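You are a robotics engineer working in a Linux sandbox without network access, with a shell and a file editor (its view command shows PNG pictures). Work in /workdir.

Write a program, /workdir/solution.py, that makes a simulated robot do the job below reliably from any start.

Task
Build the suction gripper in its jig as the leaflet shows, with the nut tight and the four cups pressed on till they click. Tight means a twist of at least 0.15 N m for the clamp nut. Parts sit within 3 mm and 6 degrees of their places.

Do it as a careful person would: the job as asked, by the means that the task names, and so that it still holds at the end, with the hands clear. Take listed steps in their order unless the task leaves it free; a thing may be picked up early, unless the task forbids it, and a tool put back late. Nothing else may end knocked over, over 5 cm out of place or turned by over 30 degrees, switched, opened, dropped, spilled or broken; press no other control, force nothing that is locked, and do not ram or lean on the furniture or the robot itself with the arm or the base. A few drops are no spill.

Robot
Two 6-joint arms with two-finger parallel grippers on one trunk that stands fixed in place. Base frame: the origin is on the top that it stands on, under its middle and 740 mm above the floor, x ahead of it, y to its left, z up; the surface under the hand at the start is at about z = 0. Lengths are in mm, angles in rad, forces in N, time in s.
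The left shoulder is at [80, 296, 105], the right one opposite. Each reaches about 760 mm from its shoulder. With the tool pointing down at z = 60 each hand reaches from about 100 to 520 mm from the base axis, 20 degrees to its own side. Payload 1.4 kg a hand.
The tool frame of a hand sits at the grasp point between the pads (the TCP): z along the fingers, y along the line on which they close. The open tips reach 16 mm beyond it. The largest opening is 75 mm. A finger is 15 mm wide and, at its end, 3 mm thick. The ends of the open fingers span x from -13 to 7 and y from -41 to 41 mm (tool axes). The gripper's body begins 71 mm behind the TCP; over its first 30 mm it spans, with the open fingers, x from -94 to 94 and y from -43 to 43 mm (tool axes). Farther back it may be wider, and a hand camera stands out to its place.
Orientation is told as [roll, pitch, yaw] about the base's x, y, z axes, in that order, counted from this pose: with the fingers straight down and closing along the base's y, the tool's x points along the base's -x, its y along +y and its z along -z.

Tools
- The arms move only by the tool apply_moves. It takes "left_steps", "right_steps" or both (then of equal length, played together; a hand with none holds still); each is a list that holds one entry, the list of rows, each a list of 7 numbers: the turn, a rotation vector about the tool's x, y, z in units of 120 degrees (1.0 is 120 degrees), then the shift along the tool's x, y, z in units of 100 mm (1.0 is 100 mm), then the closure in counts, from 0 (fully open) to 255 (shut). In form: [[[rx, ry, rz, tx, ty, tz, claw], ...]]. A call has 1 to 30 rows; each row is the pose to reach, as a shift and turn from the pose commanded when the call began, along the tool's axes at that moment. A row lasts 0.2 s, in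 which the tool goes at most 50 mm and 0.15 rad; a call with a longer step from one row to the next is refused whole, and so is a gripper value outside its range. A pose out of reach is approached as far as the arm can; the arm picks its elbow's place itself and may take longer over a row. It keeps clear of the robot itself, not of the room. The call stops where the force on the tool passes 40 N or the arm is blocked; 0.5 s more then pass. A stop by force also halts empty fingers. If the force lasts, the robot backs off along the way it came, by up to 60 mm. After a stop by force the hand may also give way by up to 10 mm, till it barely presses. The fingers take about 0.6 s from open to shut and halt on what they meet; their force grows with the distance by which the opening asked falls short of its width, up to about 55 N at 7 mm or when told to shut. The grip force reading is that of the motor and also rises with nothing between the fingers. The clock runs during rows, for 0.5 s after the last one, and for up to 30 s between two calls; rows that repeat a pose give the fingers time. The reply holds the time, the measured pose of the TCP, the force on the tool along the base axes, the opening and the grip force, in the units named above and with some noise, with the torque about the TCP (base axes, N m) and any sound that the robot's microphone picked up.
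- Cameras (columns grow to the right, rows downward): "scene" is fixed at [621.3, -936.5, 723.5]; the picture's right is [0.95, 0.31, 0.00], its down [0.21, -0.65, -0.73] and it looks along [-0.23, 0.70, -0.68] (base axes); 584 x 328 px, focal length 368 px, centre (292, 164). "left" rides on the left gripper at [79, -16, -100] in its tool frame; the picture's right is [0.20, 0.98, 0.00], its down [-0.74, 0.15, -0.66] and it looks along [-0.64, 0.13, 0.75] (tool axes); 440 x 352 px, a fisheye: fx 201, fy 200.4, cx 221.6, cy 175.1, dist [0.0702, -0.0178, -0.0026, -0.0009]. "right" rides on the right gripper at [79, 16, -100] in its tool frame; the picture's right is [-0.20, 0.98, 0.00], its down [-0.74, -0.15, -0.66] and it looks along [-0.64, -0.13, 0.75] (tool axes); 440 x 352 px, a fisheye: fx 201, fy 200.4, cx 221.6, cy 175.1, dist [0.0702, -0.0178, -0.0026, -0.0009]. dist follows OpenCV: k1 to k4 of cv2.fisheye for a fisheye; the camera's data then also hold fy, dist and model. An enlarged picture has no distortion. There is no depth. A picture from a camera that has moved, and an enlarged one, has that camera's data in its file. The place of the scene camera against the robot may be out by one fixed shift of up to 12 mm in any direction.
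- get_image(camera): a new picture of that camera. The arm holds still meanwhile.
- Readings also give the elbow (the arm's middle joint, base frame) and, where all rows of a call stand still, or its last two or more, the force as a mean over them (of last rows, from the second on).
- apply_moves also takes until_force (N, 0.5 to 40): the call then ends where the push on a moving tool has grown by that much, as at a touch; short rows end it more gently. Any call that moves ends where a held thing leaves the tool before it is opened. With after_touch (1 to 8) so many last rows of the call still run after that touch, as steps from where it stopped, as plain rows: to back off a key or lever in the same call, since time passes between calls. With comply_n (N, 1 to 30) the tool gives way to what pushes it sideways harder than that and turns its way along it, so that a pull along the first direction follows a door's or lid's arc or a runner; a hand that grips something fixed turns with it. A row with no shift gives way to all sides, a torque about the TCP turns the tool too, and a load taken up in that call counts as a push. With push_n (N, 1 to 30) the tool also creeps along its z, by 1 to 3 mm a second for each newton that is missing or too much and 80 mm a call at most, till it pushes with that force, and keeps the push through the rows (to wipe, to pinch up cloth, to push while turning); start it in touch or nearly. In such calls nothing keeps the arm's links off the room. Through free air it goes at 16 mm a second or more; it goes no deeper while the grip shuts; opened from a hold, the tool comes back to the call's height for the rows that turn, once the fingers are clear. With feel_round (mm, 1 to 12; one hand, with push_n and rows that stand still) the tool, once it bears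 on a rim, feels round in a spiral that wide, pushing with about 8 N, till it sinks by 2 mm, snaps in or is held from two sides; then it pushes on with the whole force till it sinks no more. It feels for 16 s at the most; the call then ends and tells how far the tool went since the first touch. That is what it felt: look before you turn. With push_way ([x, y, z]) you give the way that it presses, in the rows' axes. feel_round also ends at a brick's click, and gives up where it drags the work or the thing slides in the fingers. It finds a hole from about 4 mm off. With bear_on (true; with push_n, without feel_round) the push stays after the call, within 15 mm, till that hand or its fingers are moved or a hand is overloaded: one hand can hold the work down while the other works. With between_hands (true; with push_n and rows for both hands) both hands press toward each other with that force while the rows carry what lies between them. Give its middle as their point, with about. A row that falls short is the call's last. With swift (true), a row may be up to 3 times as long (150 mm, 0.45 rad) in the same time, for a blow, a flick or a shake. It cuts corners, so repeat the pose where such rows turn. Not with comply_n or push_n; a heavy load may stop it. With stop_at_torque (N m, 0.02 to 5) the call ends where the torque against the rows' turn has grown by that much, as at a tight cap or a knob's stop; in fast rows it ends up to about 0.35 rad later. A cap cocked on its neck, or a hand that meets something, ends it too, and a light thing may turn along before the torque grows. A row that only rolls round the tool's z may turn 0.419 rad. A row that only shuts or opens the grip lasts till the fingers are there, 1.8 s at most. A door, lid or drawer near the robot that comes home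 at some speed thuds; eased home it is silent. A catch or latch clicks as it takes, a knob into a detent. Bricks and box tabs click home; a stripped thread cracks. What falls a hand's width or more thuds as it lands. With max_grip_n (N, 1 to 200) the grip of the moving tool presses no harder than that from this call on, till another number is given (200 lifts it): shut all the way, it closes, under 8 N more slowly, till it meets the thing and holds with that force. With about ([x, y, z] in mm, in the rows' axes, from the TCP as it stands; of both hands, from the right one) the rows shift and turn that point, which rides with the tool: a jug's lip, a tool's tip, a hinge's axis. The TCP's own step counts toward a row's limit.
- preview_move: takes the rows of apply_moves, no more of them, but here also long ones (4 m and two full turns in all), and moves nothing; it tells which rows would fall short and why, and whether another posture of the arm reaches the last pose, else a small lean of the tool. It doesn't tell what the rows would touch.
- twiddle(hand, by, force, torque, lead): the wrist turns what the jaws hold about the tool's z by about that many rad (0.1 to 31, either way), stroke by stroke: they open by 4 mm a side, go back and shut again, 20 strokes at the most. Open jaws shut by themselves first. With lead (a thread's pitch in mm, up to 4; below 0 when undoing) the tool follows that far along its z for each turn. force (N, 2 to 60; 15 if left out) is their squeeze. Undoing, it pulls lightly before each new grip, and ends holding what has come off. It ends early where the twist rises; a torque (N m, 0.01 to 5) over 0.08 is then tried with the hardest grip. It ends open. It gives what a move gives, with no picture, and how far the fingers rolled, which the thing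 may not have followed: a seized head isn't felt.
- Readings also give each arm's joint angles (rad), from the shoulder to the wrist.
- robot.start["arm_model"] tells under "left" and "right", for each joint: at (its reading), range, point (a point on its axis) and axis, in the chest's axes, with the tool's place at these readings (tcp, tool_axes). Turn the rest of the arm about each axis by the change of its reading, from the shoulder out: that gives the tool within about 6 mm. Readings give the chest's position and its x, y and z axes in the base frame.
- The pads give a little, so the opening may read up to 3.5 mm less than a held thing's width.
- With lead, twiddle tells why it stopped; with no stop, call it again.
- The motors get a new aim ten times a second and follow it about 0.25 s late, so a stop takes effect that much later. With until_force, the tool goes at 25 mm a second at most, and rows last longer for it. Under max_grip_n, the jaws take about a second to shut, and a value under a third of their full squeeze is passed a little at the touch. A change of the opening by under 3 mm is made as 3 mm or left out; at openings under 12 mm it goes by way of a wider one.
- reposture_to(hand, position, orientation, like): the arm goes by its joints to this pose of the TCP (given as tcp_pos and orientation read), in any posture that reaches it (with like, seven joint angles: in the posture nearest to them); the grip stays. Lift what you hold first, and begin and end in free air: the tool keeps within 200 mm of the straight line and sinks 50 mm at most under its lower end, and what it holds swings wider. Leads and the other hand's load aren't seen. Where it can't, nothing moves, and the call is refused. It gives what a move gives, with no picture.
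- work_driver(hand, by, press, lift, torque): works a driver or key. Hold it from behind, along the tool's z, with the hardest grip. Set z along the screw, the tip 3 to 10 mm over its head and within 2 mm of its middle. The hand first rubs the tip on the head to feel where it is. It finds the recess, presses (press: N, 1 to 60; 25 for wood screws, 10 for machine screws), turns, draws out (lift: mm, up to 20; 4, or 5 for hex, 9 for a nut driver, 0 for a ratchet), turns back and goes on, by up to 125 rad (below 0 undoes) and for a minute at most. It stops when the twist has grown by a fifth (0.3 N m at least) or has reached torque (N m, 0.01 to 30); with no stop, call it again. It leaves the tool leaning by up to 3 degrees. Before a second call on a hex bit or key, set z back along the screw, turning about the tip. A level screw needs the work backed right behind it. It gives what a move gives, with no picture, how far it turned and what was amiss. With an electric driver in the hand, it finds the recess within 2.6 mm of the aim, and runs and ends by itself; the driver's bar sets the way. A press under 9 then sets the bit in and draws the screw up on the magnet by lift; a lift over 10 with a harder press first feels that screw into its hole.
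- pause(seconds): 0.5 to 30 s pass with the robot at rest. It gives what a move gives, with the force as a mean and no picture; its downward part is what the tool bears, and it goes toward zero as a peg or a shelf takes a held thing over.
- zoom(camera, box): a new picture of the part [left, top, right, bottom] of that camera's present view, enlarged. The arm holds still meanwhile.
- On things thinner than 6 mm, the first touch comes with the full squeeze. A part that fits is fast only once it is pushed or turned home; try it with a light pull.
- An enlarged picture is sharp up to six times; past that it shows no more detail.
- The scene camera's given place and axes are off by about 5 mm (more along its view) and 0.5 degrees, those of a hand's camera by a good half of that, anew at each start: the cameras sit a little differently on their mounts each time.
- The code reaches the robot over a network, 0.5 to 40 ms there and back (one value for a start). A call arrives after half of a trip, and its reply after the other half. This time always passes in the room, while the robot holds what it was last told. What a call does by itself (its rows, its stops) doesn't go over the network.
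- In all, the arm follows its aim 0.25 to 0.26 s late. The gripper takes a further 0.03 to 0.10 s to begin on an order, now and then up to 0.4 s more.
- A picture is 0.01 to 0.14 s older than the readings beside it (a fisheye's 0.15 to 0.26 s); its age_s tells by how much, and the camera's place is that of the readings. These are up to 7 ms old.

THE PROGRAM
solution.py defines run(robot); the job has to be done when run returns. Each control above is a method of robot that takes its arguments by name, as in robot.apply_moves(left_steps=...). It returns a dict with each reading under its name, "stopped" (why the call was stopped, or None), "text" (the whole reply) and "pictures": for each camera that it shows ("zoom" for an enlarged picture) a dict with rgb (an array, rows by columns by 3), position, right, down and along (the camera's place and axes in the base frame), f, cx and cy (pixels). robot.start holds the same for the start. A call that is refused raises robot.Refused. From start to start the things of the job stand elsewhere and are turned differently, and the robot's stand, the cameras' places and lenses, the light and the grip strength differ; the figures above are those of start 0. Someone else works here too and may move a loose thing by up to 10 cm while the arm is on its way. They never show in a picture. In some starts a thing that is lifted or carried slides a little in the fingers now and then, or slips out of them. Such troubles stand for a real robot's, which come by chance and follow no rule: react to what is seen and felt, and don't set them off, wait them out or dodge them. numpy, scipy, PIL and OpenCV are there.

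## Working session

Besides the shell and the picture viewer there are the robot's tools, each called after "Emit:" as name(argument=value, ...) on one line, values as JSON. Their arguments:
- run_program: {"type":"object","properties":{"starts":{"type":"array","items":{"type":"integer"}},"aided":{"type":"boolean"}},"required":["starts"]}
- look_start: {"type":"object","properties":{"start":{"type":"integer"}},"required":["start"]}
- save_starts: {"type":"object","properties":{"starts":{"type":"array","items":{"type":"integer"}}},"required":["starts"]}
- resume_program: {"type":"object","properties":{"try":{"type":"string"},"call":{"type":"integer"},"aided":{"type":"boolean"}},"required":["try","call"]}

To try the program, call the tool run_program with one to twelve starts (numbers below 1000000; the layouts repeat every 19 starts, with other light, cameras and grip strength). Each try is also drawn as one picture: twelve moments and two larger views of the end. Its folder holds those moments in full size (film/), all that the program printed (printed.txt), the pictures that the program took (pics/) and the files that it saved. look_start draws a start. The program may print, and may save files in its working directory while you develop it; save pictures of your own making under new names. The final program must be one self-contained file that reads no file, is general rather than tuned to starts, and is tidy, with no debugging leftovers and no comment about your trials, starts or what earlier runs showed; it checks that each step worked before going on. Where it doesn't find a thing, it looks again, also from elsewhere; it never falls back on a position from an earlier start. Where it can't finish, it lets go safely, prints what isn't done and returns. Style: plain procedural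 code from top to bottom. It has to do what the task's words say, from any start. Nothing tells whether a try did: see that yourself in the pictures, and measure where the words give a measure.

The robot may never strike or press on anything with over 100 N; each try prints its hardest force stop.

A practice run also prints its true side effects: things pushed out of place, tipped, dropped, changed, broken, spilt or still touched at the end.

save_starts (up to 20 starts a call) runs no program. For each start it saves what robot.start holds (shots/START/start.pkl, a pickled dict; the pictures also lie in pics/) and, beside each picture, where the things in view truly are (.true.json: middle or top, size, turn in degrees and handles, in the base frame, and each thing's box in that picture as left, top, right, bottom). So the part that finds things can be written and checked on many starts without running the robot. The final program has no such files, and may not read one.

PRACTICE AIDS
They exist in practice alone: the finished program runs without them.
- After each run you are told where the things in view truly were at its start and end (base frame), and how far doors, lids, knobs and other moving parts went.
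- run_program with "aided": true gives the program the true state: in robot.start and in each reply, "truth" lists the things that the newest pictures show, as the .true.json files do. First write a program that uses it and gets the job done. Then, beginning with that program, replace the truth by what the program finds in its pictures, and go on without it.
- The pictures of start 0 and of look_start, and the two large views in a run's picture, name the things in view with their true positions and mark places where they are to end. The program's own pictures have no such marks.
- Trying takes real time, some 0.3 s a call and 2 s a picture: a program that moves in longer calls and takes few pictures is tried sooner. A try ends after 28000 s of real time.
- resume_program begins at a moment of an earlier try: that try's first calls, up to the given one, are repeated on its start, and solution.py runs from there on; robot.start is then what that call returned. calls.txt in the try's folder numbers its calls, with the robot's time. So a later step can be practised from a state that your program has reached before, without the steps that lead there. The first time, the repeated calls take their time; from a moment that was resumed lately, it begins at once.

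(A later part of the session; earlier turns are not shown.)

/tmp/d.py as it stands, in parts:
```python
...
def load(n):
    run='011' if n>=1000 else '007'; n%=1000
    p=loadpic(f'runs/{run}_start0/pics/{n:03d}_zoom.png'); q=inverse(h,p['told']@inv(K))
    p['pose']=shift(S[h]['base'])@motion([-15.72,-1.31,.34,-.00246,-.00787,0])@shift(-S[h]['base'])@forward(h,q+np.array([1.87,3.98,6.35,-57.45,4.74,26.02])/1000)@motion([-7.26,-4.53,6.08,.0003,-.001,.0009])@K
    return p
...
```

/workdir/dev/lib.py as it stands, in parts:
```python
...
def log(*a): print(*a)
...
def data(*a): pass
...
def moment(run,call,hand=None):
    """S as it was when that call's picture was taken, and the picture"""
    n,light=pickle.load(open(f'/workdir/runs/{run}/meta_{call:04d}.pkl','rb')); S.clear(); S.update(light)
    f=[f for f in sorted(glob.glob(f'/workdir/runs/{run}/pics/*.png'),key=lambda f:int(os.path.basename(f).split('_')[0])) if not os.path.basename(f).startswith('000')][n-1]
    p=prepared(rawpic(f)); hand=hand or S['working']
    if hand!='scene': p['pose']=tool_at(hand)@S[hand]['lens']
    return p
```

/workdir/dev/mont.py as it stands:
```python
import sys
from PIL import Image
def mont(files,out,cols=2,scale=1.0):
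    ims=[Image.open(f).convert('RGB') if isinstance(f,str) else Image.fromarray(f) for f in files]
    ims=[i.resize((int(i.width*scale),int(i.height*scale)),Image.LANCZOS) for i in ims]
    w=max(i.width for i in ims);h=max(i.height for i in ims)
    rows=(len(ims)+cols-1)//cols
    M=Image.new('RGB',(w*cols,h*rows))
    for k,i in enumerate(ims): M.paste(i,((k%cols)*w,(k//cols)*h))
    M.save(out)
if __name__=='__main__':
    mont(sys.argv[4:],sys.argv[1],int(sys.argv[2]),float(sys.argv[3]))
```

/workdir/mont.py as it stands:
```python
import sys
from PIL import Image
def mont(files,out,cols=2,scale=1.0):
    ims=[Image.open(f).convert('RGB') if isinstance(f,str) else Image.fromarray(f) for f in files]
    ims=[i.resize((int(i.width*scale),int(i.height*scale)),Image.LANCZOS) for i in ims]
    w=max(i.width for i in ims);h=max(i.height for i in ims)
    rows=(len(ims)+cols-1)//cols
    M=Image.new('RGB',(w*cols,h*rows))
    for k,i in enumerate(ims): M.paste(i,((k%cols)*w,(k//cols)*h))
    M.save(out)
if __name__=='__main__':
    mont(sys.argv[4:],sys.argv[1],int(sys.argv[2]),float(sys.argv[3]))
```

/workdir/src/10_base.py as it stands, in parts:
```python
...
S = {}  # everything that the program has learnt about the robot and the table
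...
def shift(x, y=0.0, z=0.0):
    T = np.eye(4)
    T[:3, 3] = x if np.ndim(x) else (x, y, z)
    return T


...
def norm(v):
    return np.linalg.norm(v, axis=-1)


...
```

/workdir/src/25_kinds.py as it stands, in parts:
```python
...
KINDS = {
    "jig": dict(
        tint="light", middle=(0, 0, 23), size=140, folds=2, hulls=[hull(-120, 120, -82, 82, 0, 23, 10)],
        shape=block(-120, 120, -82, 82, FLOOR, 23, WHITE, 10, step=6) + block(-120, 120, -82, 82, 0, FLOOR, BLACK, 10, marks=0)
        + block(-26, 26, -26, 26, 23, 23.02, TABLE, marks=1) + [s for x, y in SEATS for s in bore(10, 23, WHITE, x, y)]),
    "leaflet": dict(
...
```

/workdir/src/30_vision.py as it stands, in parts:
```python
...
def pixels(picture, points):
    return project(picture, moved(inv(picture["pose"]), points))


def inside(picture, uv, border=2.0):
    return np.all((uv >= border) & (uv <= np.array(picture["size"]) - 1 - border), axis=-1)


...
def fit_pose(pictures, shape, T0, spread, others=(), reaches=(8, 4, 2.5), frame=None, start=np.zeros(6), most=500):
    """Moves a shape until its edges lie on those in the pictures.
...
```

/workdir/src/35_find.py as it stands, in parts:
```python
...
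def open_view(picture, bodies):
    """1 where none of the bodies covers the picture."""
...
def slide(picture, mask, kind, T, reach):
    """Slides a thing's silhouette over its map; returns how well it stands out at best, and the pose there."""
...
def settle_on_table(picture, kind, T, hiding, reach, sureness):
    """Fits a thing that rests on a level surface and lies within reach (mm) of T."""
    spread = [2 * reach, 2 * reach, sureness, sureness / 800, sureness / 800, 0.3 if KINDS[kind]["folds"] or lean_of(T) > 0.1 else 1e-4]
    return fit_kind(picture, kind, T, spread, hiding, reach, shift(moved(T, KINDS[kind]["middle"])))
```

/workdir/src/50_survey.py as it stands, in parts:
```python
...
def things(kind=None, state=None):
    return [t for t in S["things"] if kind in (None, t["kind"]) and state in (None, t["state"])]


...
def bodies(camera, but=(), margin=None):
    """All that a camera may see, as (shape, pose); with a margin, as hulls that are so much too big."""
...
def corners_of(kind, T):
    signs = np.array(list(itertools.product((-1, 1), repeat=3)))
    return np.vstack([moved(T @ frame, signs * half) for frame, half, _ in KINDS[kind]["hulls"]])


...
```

```bash
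cd /workdir && L(){ sed -n '/before 0/,$p' runs/016_start$1/log.txt | grep -v -E "relocate|checkpoint" | cut -c11-190; }; echo ==3; L 3 | head -64; echo ==0; L 0 | head -24; echo ==15; L 15 | head -12; grep -h "lens" runs/016*/log.txt | cut -c11-
```

```text
==3
#69 plan hub [ 151.55 -108.02] right cost 0.2 tilt 12 to None
#78    settle [4.6, 2.1, 2.2, 2.0] 1.2 [ 2.66 -6.68 -0.22 -1.07  1.26  2.78]
#79    closed 12.9 [-0.9   0.63 -1.29 -0.59 -8.05  0.42] [-0.85  0.   -1.39  0.09 -8.33  0.42]
#83    in hand 0.59 [ 0.41 -0.17 -0.26  1.99 15.01  5.73] 493
#83    jig 0.91 43 [ 0.27 -0.57  0.06 -0.25 -0.61  0.17]
#90    settle [8.4, 6.6, 5.6, 5.3, 3.4, 2.1, 2.9] 3.8 [ 1.11 -8.29 -0.99 -8.46  0.14 -0.45]
#90    hover [-1.64 -0.91 13.72  0.96 -1.88 -1.51] [ 1.2  0.7 -0.6]
#91    sunk [-2.06 -0.99 11.04 -4.12 12.73 -1.63] [-3.2 -2.2  2.8]
#93    in hand 0.58 [-0.26  0.1   0.43  0.62  5.78 -1.15] 468
#93    jig 0.93 82 [-0.66 -0.79  0.31  0.12 -0.8  -0.96]
#100    settle [1.9, 5.8, 6.3, 5.9, 3.1, 1.1, 1.0] 0.9 [-0.55 -0.18 -1.78 -0.8  -0.76  0.53]
#100    hover [  0.7    0.23  15.79   5.26 -16.42   0.89] [-2.9 -1.8 -2.1]
#101    sunk [ 0.31  0.12  3.8  -8.3  20.84  0.81] [ 0.5 -0.2 -0.9]
#102    down [ 0.9   0.31 -2.06 -0.64  0.5   0.69] [1.9 0.9 1.9]
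#104 plan stem [296.85 -41.89] right cost 0.2 tilt 12 to None
#112    settle [3.5, 1.9, 1.4, 1.1] 1.1 [-1.59  0.4  -0.66 -3.4  -0.91  4.28]
#113    closed 8.8 [-0.99 -0.24  0.15 -0.64 -3.65  5.83] [-0.99  0.01  0.16  1.26 -3.64  6.  ]
#117    in hand 0.53 [-0.84 -0.27 -0.51 -3.43 11.86  0.7 ] 621
#117    jig 0.75 33 [-0.53  0.69  0.15 -0.39 -0.37  1.57]
#122    settle [5.2, 4.8, 3.7, 4.1, 1.9, 0.5] 0.5 [-1.41 -1.92  0.38  0.09 -0.98 -3.23]
#122    hover [  0.57   1.25  15.77  10.81 -10.27  -1.97] [ 2.  -0.6  0.5]
#123    sunk [ 0.85  0.85  5.55 -8.89  5.11 -2.7 ] [-3.8 -1.7 -1.8]
#124    down [ 1.33  1.18 -2.36 -2.89 -0.55 -2.2 ] [3.3 1.  2. ]
#126 plan stem [ 436.45 -160.04] right cost 0.2 tilt 12 to None
#135    settle [4.3, 2.5, 2.5, 1.4] 0.5 [ 1.5   0.58  0.13  1.43  2.4  -2.1 ]
#136    closed 8.8 [ 0.49  0.1   0.18  2.28  1.93 -3.59] [ 0.51 -0.01  0.2  -0.62  1.99 -2.89]
#140    in hand 0.5 [ 0.66 -0.08 -0.03 -0.19  5.07  0.17] 640
#140    jig 0.93 26 [ 0.05  0.28  0.37 -0.49 -1.04 -1.05]
#147    settle [6.9, 3.0, 3.7, 3.2, 2.1, 2.7, 1.8] 1.4 [-0.14 -1.96  5.16 -0.94  0.15 -1.14]
#147    hover [  2.42   1.07  16.99   7.24 -17.65  -0.93] [-0.8 -0.2  0.4]
#148    sunk [ 0.22  0.29  4.11 -6.53 18.14 -0.79] [-0.8 -0.5 -0.6]
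#149    down [ 0.5   0.45 -0.95  0.18  1.25 -0.74] [1.8 0.6 1.5]
#151 plan stem [216.7  140.02] right cost 0.6 tilt 12 to None
#160    settle [5.1, 3.2, 2.4, 1.9] 1.3 [-0.35  4.62 -5.49 -0.18  2.16 -1.39]
#161    closed 8.8 [-0.95 -0.44  0.9   2.08 -1.34 -1.01] [-1.03 -0.    0.85 -0.2  -1.74 -0.95]
#165    in hand 0.54 [ 0.29 -0.47 -0.33 -3.25 22.72  1.65] 618
#165    jig 0.79 33 [ 0.12 -0.36 -0.19 -0.65  0.64 -1.23]
#169    settle [7.6, 4.1, 3.7, 2.1, 0.5] 0.5 [-0.69 -3.6  -0.47  1.3   0.19  2.29]
#169    hover [ 0.7   1.48 15.37 16.29 -9.25  2.91] [-0.2  0.3 -0.9]
#170    sunk [  0.42   0.76   4.1  -17.5    8.34   3.01] [-1.8 -0.9 -1.3]
#171    down [ 0.73  1.38 -2.87 -0.51 -0.71  2.79] [ 2.5 -0.9  1.9]
#173 plan stem [283.76 158.27] right cost 0.9 tilt 24 to None
#182    settle [10.0, 8.0, 7.2, 6.3] 3.4 [  1.61 -18.56  16.9   -1.14   2.26   2.41]
#183    closed 8.8 [ 0.76  0.5  -4.91  1.49 -2.88  0.98] [ 1.05  0.01 -5.07  0.66 -2.22  1.49]
#187    in hand 0.46 [ 0.06 -0.4  -0.62 -3.2   1.66  1.35] 549
#187    jig 0.51 78 [-0.58 -0.16  0.11  0.75 -0.41 -0.73]
#193    settle [7.1, 4.7, 3.2, 1.7, 2.6, 1.2, 0.6] 0.6 [ 1.31 -2.17 -1.04  1.6  -0.16  2.65]
#193    hover [ 1.05  1.67 15.68 21.97 -8.33  1.05] [ 0.4  0.6 -0.5]
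#194    sunk [  0.68   0.26   9.29 -16.64   3.67   1.02] [-0.3  0.3  4.2]
#196    in hand 0.53 [ 0.75 -0.34 -0.76 -1.05 -8.28 -0.56] 539
#196    jig 0.56 83 [-0.3  -0.02  0.01  0.93  1.4   1.64]
#203    settle [2.6, 2.9, 1.9, 1.6, 0.8, 3.2, 1.6] 0.3 [ 0.6  -3.25  1.44 -1.39  1.18 -0.31]
#203    hover [ 0.42  1.76 15.99 21.24 -5.62 -0.36] [-0.3  0.2  0.7]
#204    sunk [ -0.12  -0.04   9.65 -17.59   7.01  -0.52] [-1.4 -0.5  5.4]
#206    in hand 0.5 [ 0.36  0.05 -0.56  0.66 -1.54 -0.57] 530
#206    jig 0.54 84 [0.   0.33 0.08 1.38 1.22 0.21]
#210    settle [2.4, 4.6, 2.9, 0.8, 0.7] 0.7 [-0.08 -1.03 -0.82 -0.85 -0.32  0.87]
#210    hover [ 0.49  1.28 15.79 20.94 -7.45  0.8 ] [-3.  -0.5 -1.3]
#211    sunk [  0.98   1.39   9.59 -13.4    1.61  -0.18] [-1.6  0.2  4.9]
#213    in hand 0.51 [ 0.34  0.04 -0.25  0.83 31.24 -0.02] 522
#213    jig 0.55 93 [-0.11 -0.11 -0.07  0.42  1.28  0.84]
#220    settle [2.8, 4.9, 4.1, 2.2, 1.4, 0.9, 0.8] 0.5 [ 1.81  0.29 -0.59 -1.11  1.64  1.02]
#220    hover [ 0.58  1.36 16.1  22.69 -6.19 -0.14] [-1.1 -0.4 -0.6]
#221    sunk [  0.62   1.67   9.85 -10.82   3.91   0.82] [-2.  -2.3  3.2]
==0
#69 plan hub [ 168.64 -121.62] right cost 0.2 tilt 12 to None
#75    settle [1.9, 1.0] 1.0 [-2.37 -5.59  4.35 -4.04  2.42 -2.11]
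#76    closed 13.1 [-0.19 -0.99 -0.    1.34 -5.77  0.46] [-0.35  0.    0.03  0.02 -6.66  0.1 ]
#80    in hand 0.28 [ 0.25 -0.09 -0.8   1.39 11.41 -2.26] 441
#80    jig 0.96 70 [ 0.19 -0.42  0.48  1.27 -0.5   0.1 ]
#87    settle [5.0, 5.1, 4.4, 4.1, 2.9, 2.9, 0.8] 2.8 [-1.04 -1.74 -0.19 -8.38  1.14 -1.81]
#87    hover [-0.85  1.25 15.61 -1.68 -6.39 -0.47] [ 0.5  0.  -0.7]
#88    sunk [-2.24  2.11 10.16  7.12 10.25 -0.22] [-2.3 -0.6  3.2]
#90    in hand 0.34 [ 0.36  0.49 -0.67 -0.1  13.04 -1.18] 441
#90    jig 0.98 95 [-0.86  0.52  0.65  0.33 -0.04  0.92]
#97    settle [3.6, 4.3, 3.6, 3.4, 2.6, 2.2, 0.9] 3.2 [  0.07 -12.55  -3.18  -0.17   0.85   1.21]
#97    hover [-0.63  0.44 11.55  0.05 -1.21  1.29] [ 1.6  0.7 -1.6]
#98    sunk [-0.95  0.63  9.97  3.27  5.07  1.35] [-2.8 -0.7  1.9]
#100    in hand 0.32 [ 0.26 -0.05 -0.8   2.7  11.23  0.3 ] 441
#100    jig 0.91 51 [-0.    0.04  0.12 -0.21 -0.68 -0.27]
#107    settle [5.6, 5.4, 4.0, 4.0, 3.6, 3.2, 2.2] 2.7 [ 1.62 -2.89 -3.53 -3.96  3.84  0.55]
#107    hover [-0.97  0.79 14.43  0.26 -7.45 -0.3 ] [ 0.8  0.1 -0.4]
#108    sunk [-1.94  1.62 10.58  7.33  5.76  0.44] [-1.2  0.8  3.2]
#110    in hand 0.36 [ 0.3   0.02 -0.83 -5.38 15.71  1.64] 441
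#110    jig 0.96 69 [-0.51  0.34  0.28  0.93  0.02  1.97]
#117    settle [3.7, 4.6, 4.2, 1.5, 3.6, 3.3, 1.0] 3.7 [  0.63 -17.38  -1.64  -0.63   0.06  -0.93]
#117    hover [-0.76  0.24 10.42  1.53  2.4  -1.54] [ 1.2 -0.3 -2.2]
#118    sunk [-1.01  0.3  10.16  3.11  4.84 -1.81] [-4.6 -0.2  0.8]
==15
#116 plan hub [422.51 253.52] left cost 0.3 tilt 12 to None
#125    settle [31.4, 31.2, 31.5, 31.8] 31.7 [-89.8   38.59   6.6  -37.99 -21.7  -74.3 ]
#126    closed 0.0 [ -9.1  -28.26  16.77   0.6   13.79  12.83] [-20.73   0.06  20.33   5.98   1.11  28.04]
#126    NOT HELD 0.0
#128 plan hub [423.66 252.3 ] left cost 0.3 tilt 12 to None
#137    settle [29.6, 30.3, 30.2, 30.2] 29.5 [-86.18  27.92   1.64 -25.12 -24.24 -67.85]
#138    closed 0.0 [ -8.55 -26.93  12.05  -3.47  11.94  15.96] [-19.6    0.06  15.33   6.39   0.56  30.04]
#138    NOT HELD 0.0
#140 plan hub [425.65 252.76] left cost 0.3 tilt 12 to None
#149    settle [30.6, 30.8, 31.3, 30.6] 29.1 [-85.17  20.34   9.56 -30.74 -24.46 -67.4 ]
#150    closed 0.0 [ -7.94 -26.8   11.39  -5.52   6.89  15.84] [-19.03   0.06  14.39   6.22  -5.17  29.66]
#150    NOT HELD 0.0
#36 lens left [0.1  0.14 0.11 0.75 0.75 0.48 0.75 0.75 0.71] 0.7313829787234043 [ 3.67  3.16  1.61 -2.24  2.82 -1.51]
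#61 lens right [0.38 0.31 0.38 0.76 0.37 0.37 0.76 0.76 0.35] 0.7755102040816326 [ 6.21  4.21 -6.83  4.04 -0.88  0.9 ]
#34 lens right [0.79 0.79 0.49 0.79 0.82 0.79 0.72 0.81 0.82] 0.8352272727272727 [-0.36  0.16 -2.62  5.95 -0.51 -1.6 ]
#60 lens left [0.35 0.68 0.68 0.68 0.68 0.68 0.68 0.68 0.39] 0.7109375 [-0.83 -1.02  2.68 -3.71  0.89  0.46]
#34 lens left [0.44 0.74 0.74 0.66 0.74 0.74 0.72 0.74 0.66] 0.7849462365591398 [-3.02 -1.14  0.78  0.36  2.31 -2.53]
#61 lens right [0.4  0.41 0.75 0.76 0.76 0.76 0.76 0.76 0.75] 0.7526041666666666 [-1.52  2.52  2.77  0.73 -0.54  0.82]
#38 lens left [0.23 0.18 0.11 0.42 0.85 0.85 0.85 0.85 0.85] 0.6822916666666666 [-2.95  3.44  2.99 -5.37 -0.92  3.02]
#64 lens right [0.87 0.86 0.86 0.87 0.86 0.86 0.44 0.45 0.86] 0.8472222222222222 [-4.09 -1.56  1.06  4.61 -0.29 -1.16]
```

```bash
cd /workdir && python3 mont.py /tmp/a.jpg 4 1.0 runs/016_start3/v0083_aim* runs/016_start0/v0090_aim* runs/016_start3/v0117_aim* runs/016_start3/v0196_aim*; grep -n -E "HEARD|no way|search" runs/016_start15/log.txt | cut -c1-330 | head -30 | awk 'NR<5 || /HEARD/'
```

```text
67: 183  121 #62 search left [242.43 -14.02   0.  ] ['stem', 'nut', 'cup']
75: 186  123 #64 search left [ 343.14 -170.87    0.  ] ['stem', 'cup']
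78: 188  126 #66 search left [370.65 111.88   0.  ] ['stem', 'cup']
81: 191  129 #68 search left [121.23  64.49   0.  ] ['stem', 'cup']
```

View /tmp/a.jpg

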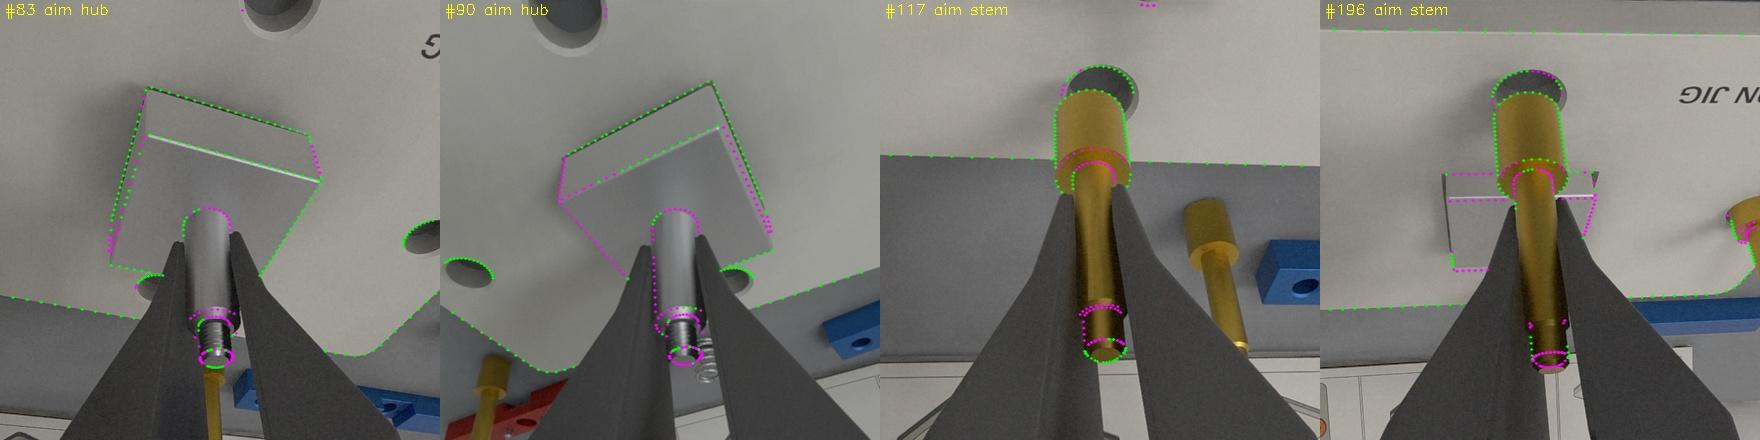

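```bash
cd /workdir && cat > /tmp/d3.py <<'E'
exec(open('/workdir/dev/lib.py').read())
import re
for run in ('016_start3','016_start7','016_start0'):
    L=open(f'/workdir/runs/{run}/log.txt').read().splitlines()
    calls=sorted({int(l.split('#')[1].split()[0]) for l in L if 'relocate' in l})
    print(run)
    for c in calls:
        p=moment(run,c); h=S['working']; out=[]
        for t in things(state='loose'):
            if t['kind']=='spring' or not inside(p,pixels(p,corners_of(t['kind'],t['pose'])),-10).all(): continue
            hid=bodies(h,but=[t]); T=slide(p,open_view(p,hid),t['kind'],t['pose'],18)[1]
            T,sh=settle_on_table(p,t['kind'],T,hid,3,1.0)
            T,sh,n,C=fit_pose([p],KINDS[t['kind']]['shape'],T,[20,20,20,.002,.002,.1],hid,(5,3,2.5,2.5),shift(T[:3,3]))
            if sh>.5 and C[2,2]<4: out.append(f"{t['kind']} r{norm(T[:2,3]-S[h]['base'][:2]):.0f} z={T[2,3]:.1f}+-{C[2,2]**.5:.1f} ({sh:.2f})")
        print(' ',c,round(p['f']),'; '.join(out))
E
python3 /tmp/d3.py
cat > /tmp/d4.py <<'E'
exec(open('/workdir/dev/lib.py').read())
def records(run):
    f=open(f'/workdir/runs/{run}/data.pkl','rb'); R=[]
    try:
        while True: R.append(pickle.load(f))
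    except EOFError: return R
R=records('016_start3')
np.set_printoptions(precision=1)
for r in R:
    if r[1]=='pulse' and (84<=r[0]<=100 or 179<=r[0]<=182):
        _,_,q0,order,push,q1=r; print(r[0],'need',(order-q0)*1e3,'push',push*1e3,'went',(q1-q0)*1e3)
R=records('016_start15')
for r in R:
    if r[1]=='send' and 112<r[0]<123: print(r[0],r[2],len(r[3]),r[3][-1]*1e3,(r[4]-r[3][-1])*1e3,r[5])
E
python3 /tmp/d4.py
```

```text
016_start3
  71 194 hub r212 z=0.1+-0.7 (0.80)
  72 790 hub r212 z=-0.3+-0.2 (0.64)
  106 197 stem r405 z=-3.0+-1.1 (0.96); stem r353 z=-3.0+-1.1 (0.90); long arm r489 z=0.1+-0.6 (0.97); stem r514 z=-2.4+-1.3 (0.96); stem r467 z=-1.9+-1.0 (0.93)
  107 988 stem r351 z=-0.9+-0.4 (0.71)
  128 201 stem r402 z=-3.3+-1.1 (0.97)
  129 1052 stem r399 z=0.5+-0.3 (0.77)
  153 193 stem r511 z=-0.8+-1.0 (0.92); stem r464 z=-0.8+-1.0 (0.92)
  154 889 stem r463 z=0.3+-0.4 (0.75)
  175 188 stem r509 z=-0.4+-0.8 (0.94)
  176 814 stem r508 z=0.9+-0.3 (0.77)
016_start7
  86 194 stem r398 z=-1.3+-0.9 (0.93); long arm r432 z=-0.4+-0.4 (0.95); cup r451 z=-1.4+-1.1 (1.00); cup r496 z=-2.3+-1.4 (0.99)
  87 549 
  91 191 stem r318 z=-1.4+-1.0 (0.92); stem r403 z=-1.9+-1.3 (0.99); long arm r434 z=-1.1+-0.7 (0.99); hub r288 z=0.3+-0.7 (0.77)
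  92 768 hub r289 z=-0.2+-0.2 (0.62)
  114 202 stem r168 z=-1.3+-1.1 (0.98); long arm r435 z=-0.9+-0.9 (0.93); cup r378 z=-2.3+-1.2 (0.99)
  115 1080 stem r166 z=1.4+-0.3 (0.73)
  159 208 stem r314 z=1.3+-1.4 (0.94); stem r398 z=-1.9+-1.5 (0.93)
  160 1196 stem r314 z=3.6+-0.5 (0.71)
016_start0
  71 177 stem r436 z=-4.2+-1.5 (0.95); hub r209 z=0.7+-0.7 (0.79)
  72 713 hub r210 z=-0.9+-0.2 (0.68)
84 need [ -5.7 -29.9  45.7 -72.8  -9.   -9.2] push [ -6. -18.  16. -18. -14. -12.] went [ -0.8 -17.8  47.9 -57.7  -3.3  -8.1]
85 need [ -5.  -12.1  -3.4 -15.1  -5.7   0. ] push [ -9.  -21.  -14.5 -21.  -17.   -0. ] went [-2.8 -1.9  1.  -3.8 -4.9  0.5]
86 need [ -2.1 -10.2  -4.3 -11.3   0.    0. ] push [-10.5 -24.  -16.7 -24.   -0.   -0. ] went [ 1.5  0.5 -1.3 -0.9  0.8  0.5]
87 need [ -3.6 -10.8  -3.  -10.4   0.    0. ] push [-10.8 -27.  -18.6 -27.   -0.   -0. ] went [ 1.  -8.8  1.5 -3.5  0.5 -0.5]
88 need [-4.6 -2.  -4.5 -6.9  0.   0. ] push [-10.8 -28.4 -20.9 -30.   -0.   -0. ] went [-3.7 -3.  -1.8 -2.6 -0.4  0.5]
89 need [-0.9  2.  -2.7 -4.3  0.   0. ] push [-10.8  27.7 -22.8 -32.4  -0.   -0. ] went [-2.2 18.1  0.4 -8.9 -1.  -1.5]
90 need [  6.  -17.1  -3.2   7.5   0.    0. ] push [  9.9 -23.7 -24.8  29.2  -0.   -0. ] went [ 2.  -8.8 -2.2 16.  -0.7  1.6]
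94 need [  0.  -35.   42.8 -47.3  -2.8   0. ] push [ -0. -18.  16. -18. -14.   0.] went [ -1.2 -21.1  39.  -27.9  -2.3  -0.8]
95 need [  0.  -14.    3.7 -19.4   0.    0. ] push [ -0.  -21.   18.6 -21.   -0.    0. ] went [ -2.   -8.6  12.6 -11.2   0.4   0.3]
96 need [  0.   -5.4 -10.1  -8.3   0.    0. ] push [ -0.  -24.  -14.6 -24.   -0.    0. ] went [-0.5 -0.2 -0.6 -1.3 -0.4 -0.4]
97 need [ 0.  -5.2 -9.5 -7.   0.   0. ] push [ -0.  -27.  -17.6 -27.   -0.    0. ] went [ 1.3 -1.1 -7.1 -1.   1.6 -0.3]
98 need [ 0.  -4.1 -2.4 -6.   0.   0. ] push [ -0.  -29.9 -19.3 -30.   -0.    0. ] went [ 1.3  0.9 -5.2  0.8 -0.4  1.2]
99 need [ 0.  -5.   4.1 -6.9  0.   0. ] push [ -0.  -32.4  17.3 -32.4  -0.    0. ] went [ 1.4 -4.8  6.  -6.  -0.1 -0.3]
100 need [ 0.   0.  -3.2  0.   0.   0. ] push [ -0.   -0.  -15.9  -0.   -0.    0. ] went [-0.5  0.3 -0.7  0.3 -0.  -0.5]
179 need [ -4.4 -22.3   1.8 -27.7   0.    0. ] push [ -6. -18.  16. -18.   0.   0.] went [ -0.8  -3.1   8.8 -20.4  -2.3  -0.7]
180 need [ -3.6 -19.2  -8.2  -7.3   4.5   0. ] push [ -8.1 -21.  -12.  -21.   14.    0. ] went [-5.7  1.1 -3.  -0.8 -0.  -0.6]
181 need [  6.8 -20.3  -5.2  -6.5   4.5   0. ] push [  6.6 -24.  -15.  -24.   15.9   0. ] went [ 3.6 -1.7  1.4 -5.1  0.1  0.6]
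182 need [  3.1 -18.5  -6.6   0.    4.4   0. ] push [  7.8 -27.  -18.   -0.   17.8   0. ] went [  1.2   0.8 -23.5   1.1   2.    1.1]
113 left 17 [ 507.1  322.9 1306.6  861.4   -6.8    2.8] [  68.    66.3 -117.3   60.4   38.4   34.1] [-3.5 -2.2 -2.1]
115 left 25 [-1340.3  -292.9  1855.6  1217.2   -45.9   -83.5] [  44.4 -107.4   17.8   67.8   27.6   34.3] [ 1.7  1.7 -0.7]
117 left 14 [-149.5  265.9 1555.6 1009.6   32.4  218.6] [ 87.6 -18.4  -4.8  32.2  27.5  75.4] [-4.7  0.5 -3.5]
120 left 5 [-155.7  271.7 1548.3 1011.5   28.6  211. ] [ 87.9 -22.6  -8.2  30.6  30.6  78.4] [-2.6  0.  -1.6]
121 left 7 [-157.3  296.1 1747.3  789.1   28.3  209.5] [ 89.8 -36.7 -11.7  45.9  28.3  80.2] [-1.5  0.6  2. ]
122 left 4 [-157.4  298.7 1756.1  777.7   28.3  209.4] [ 90.2 -38.5 -16.5  48.7  28.1  80. ] [-2.6  1.1  2.6]
```

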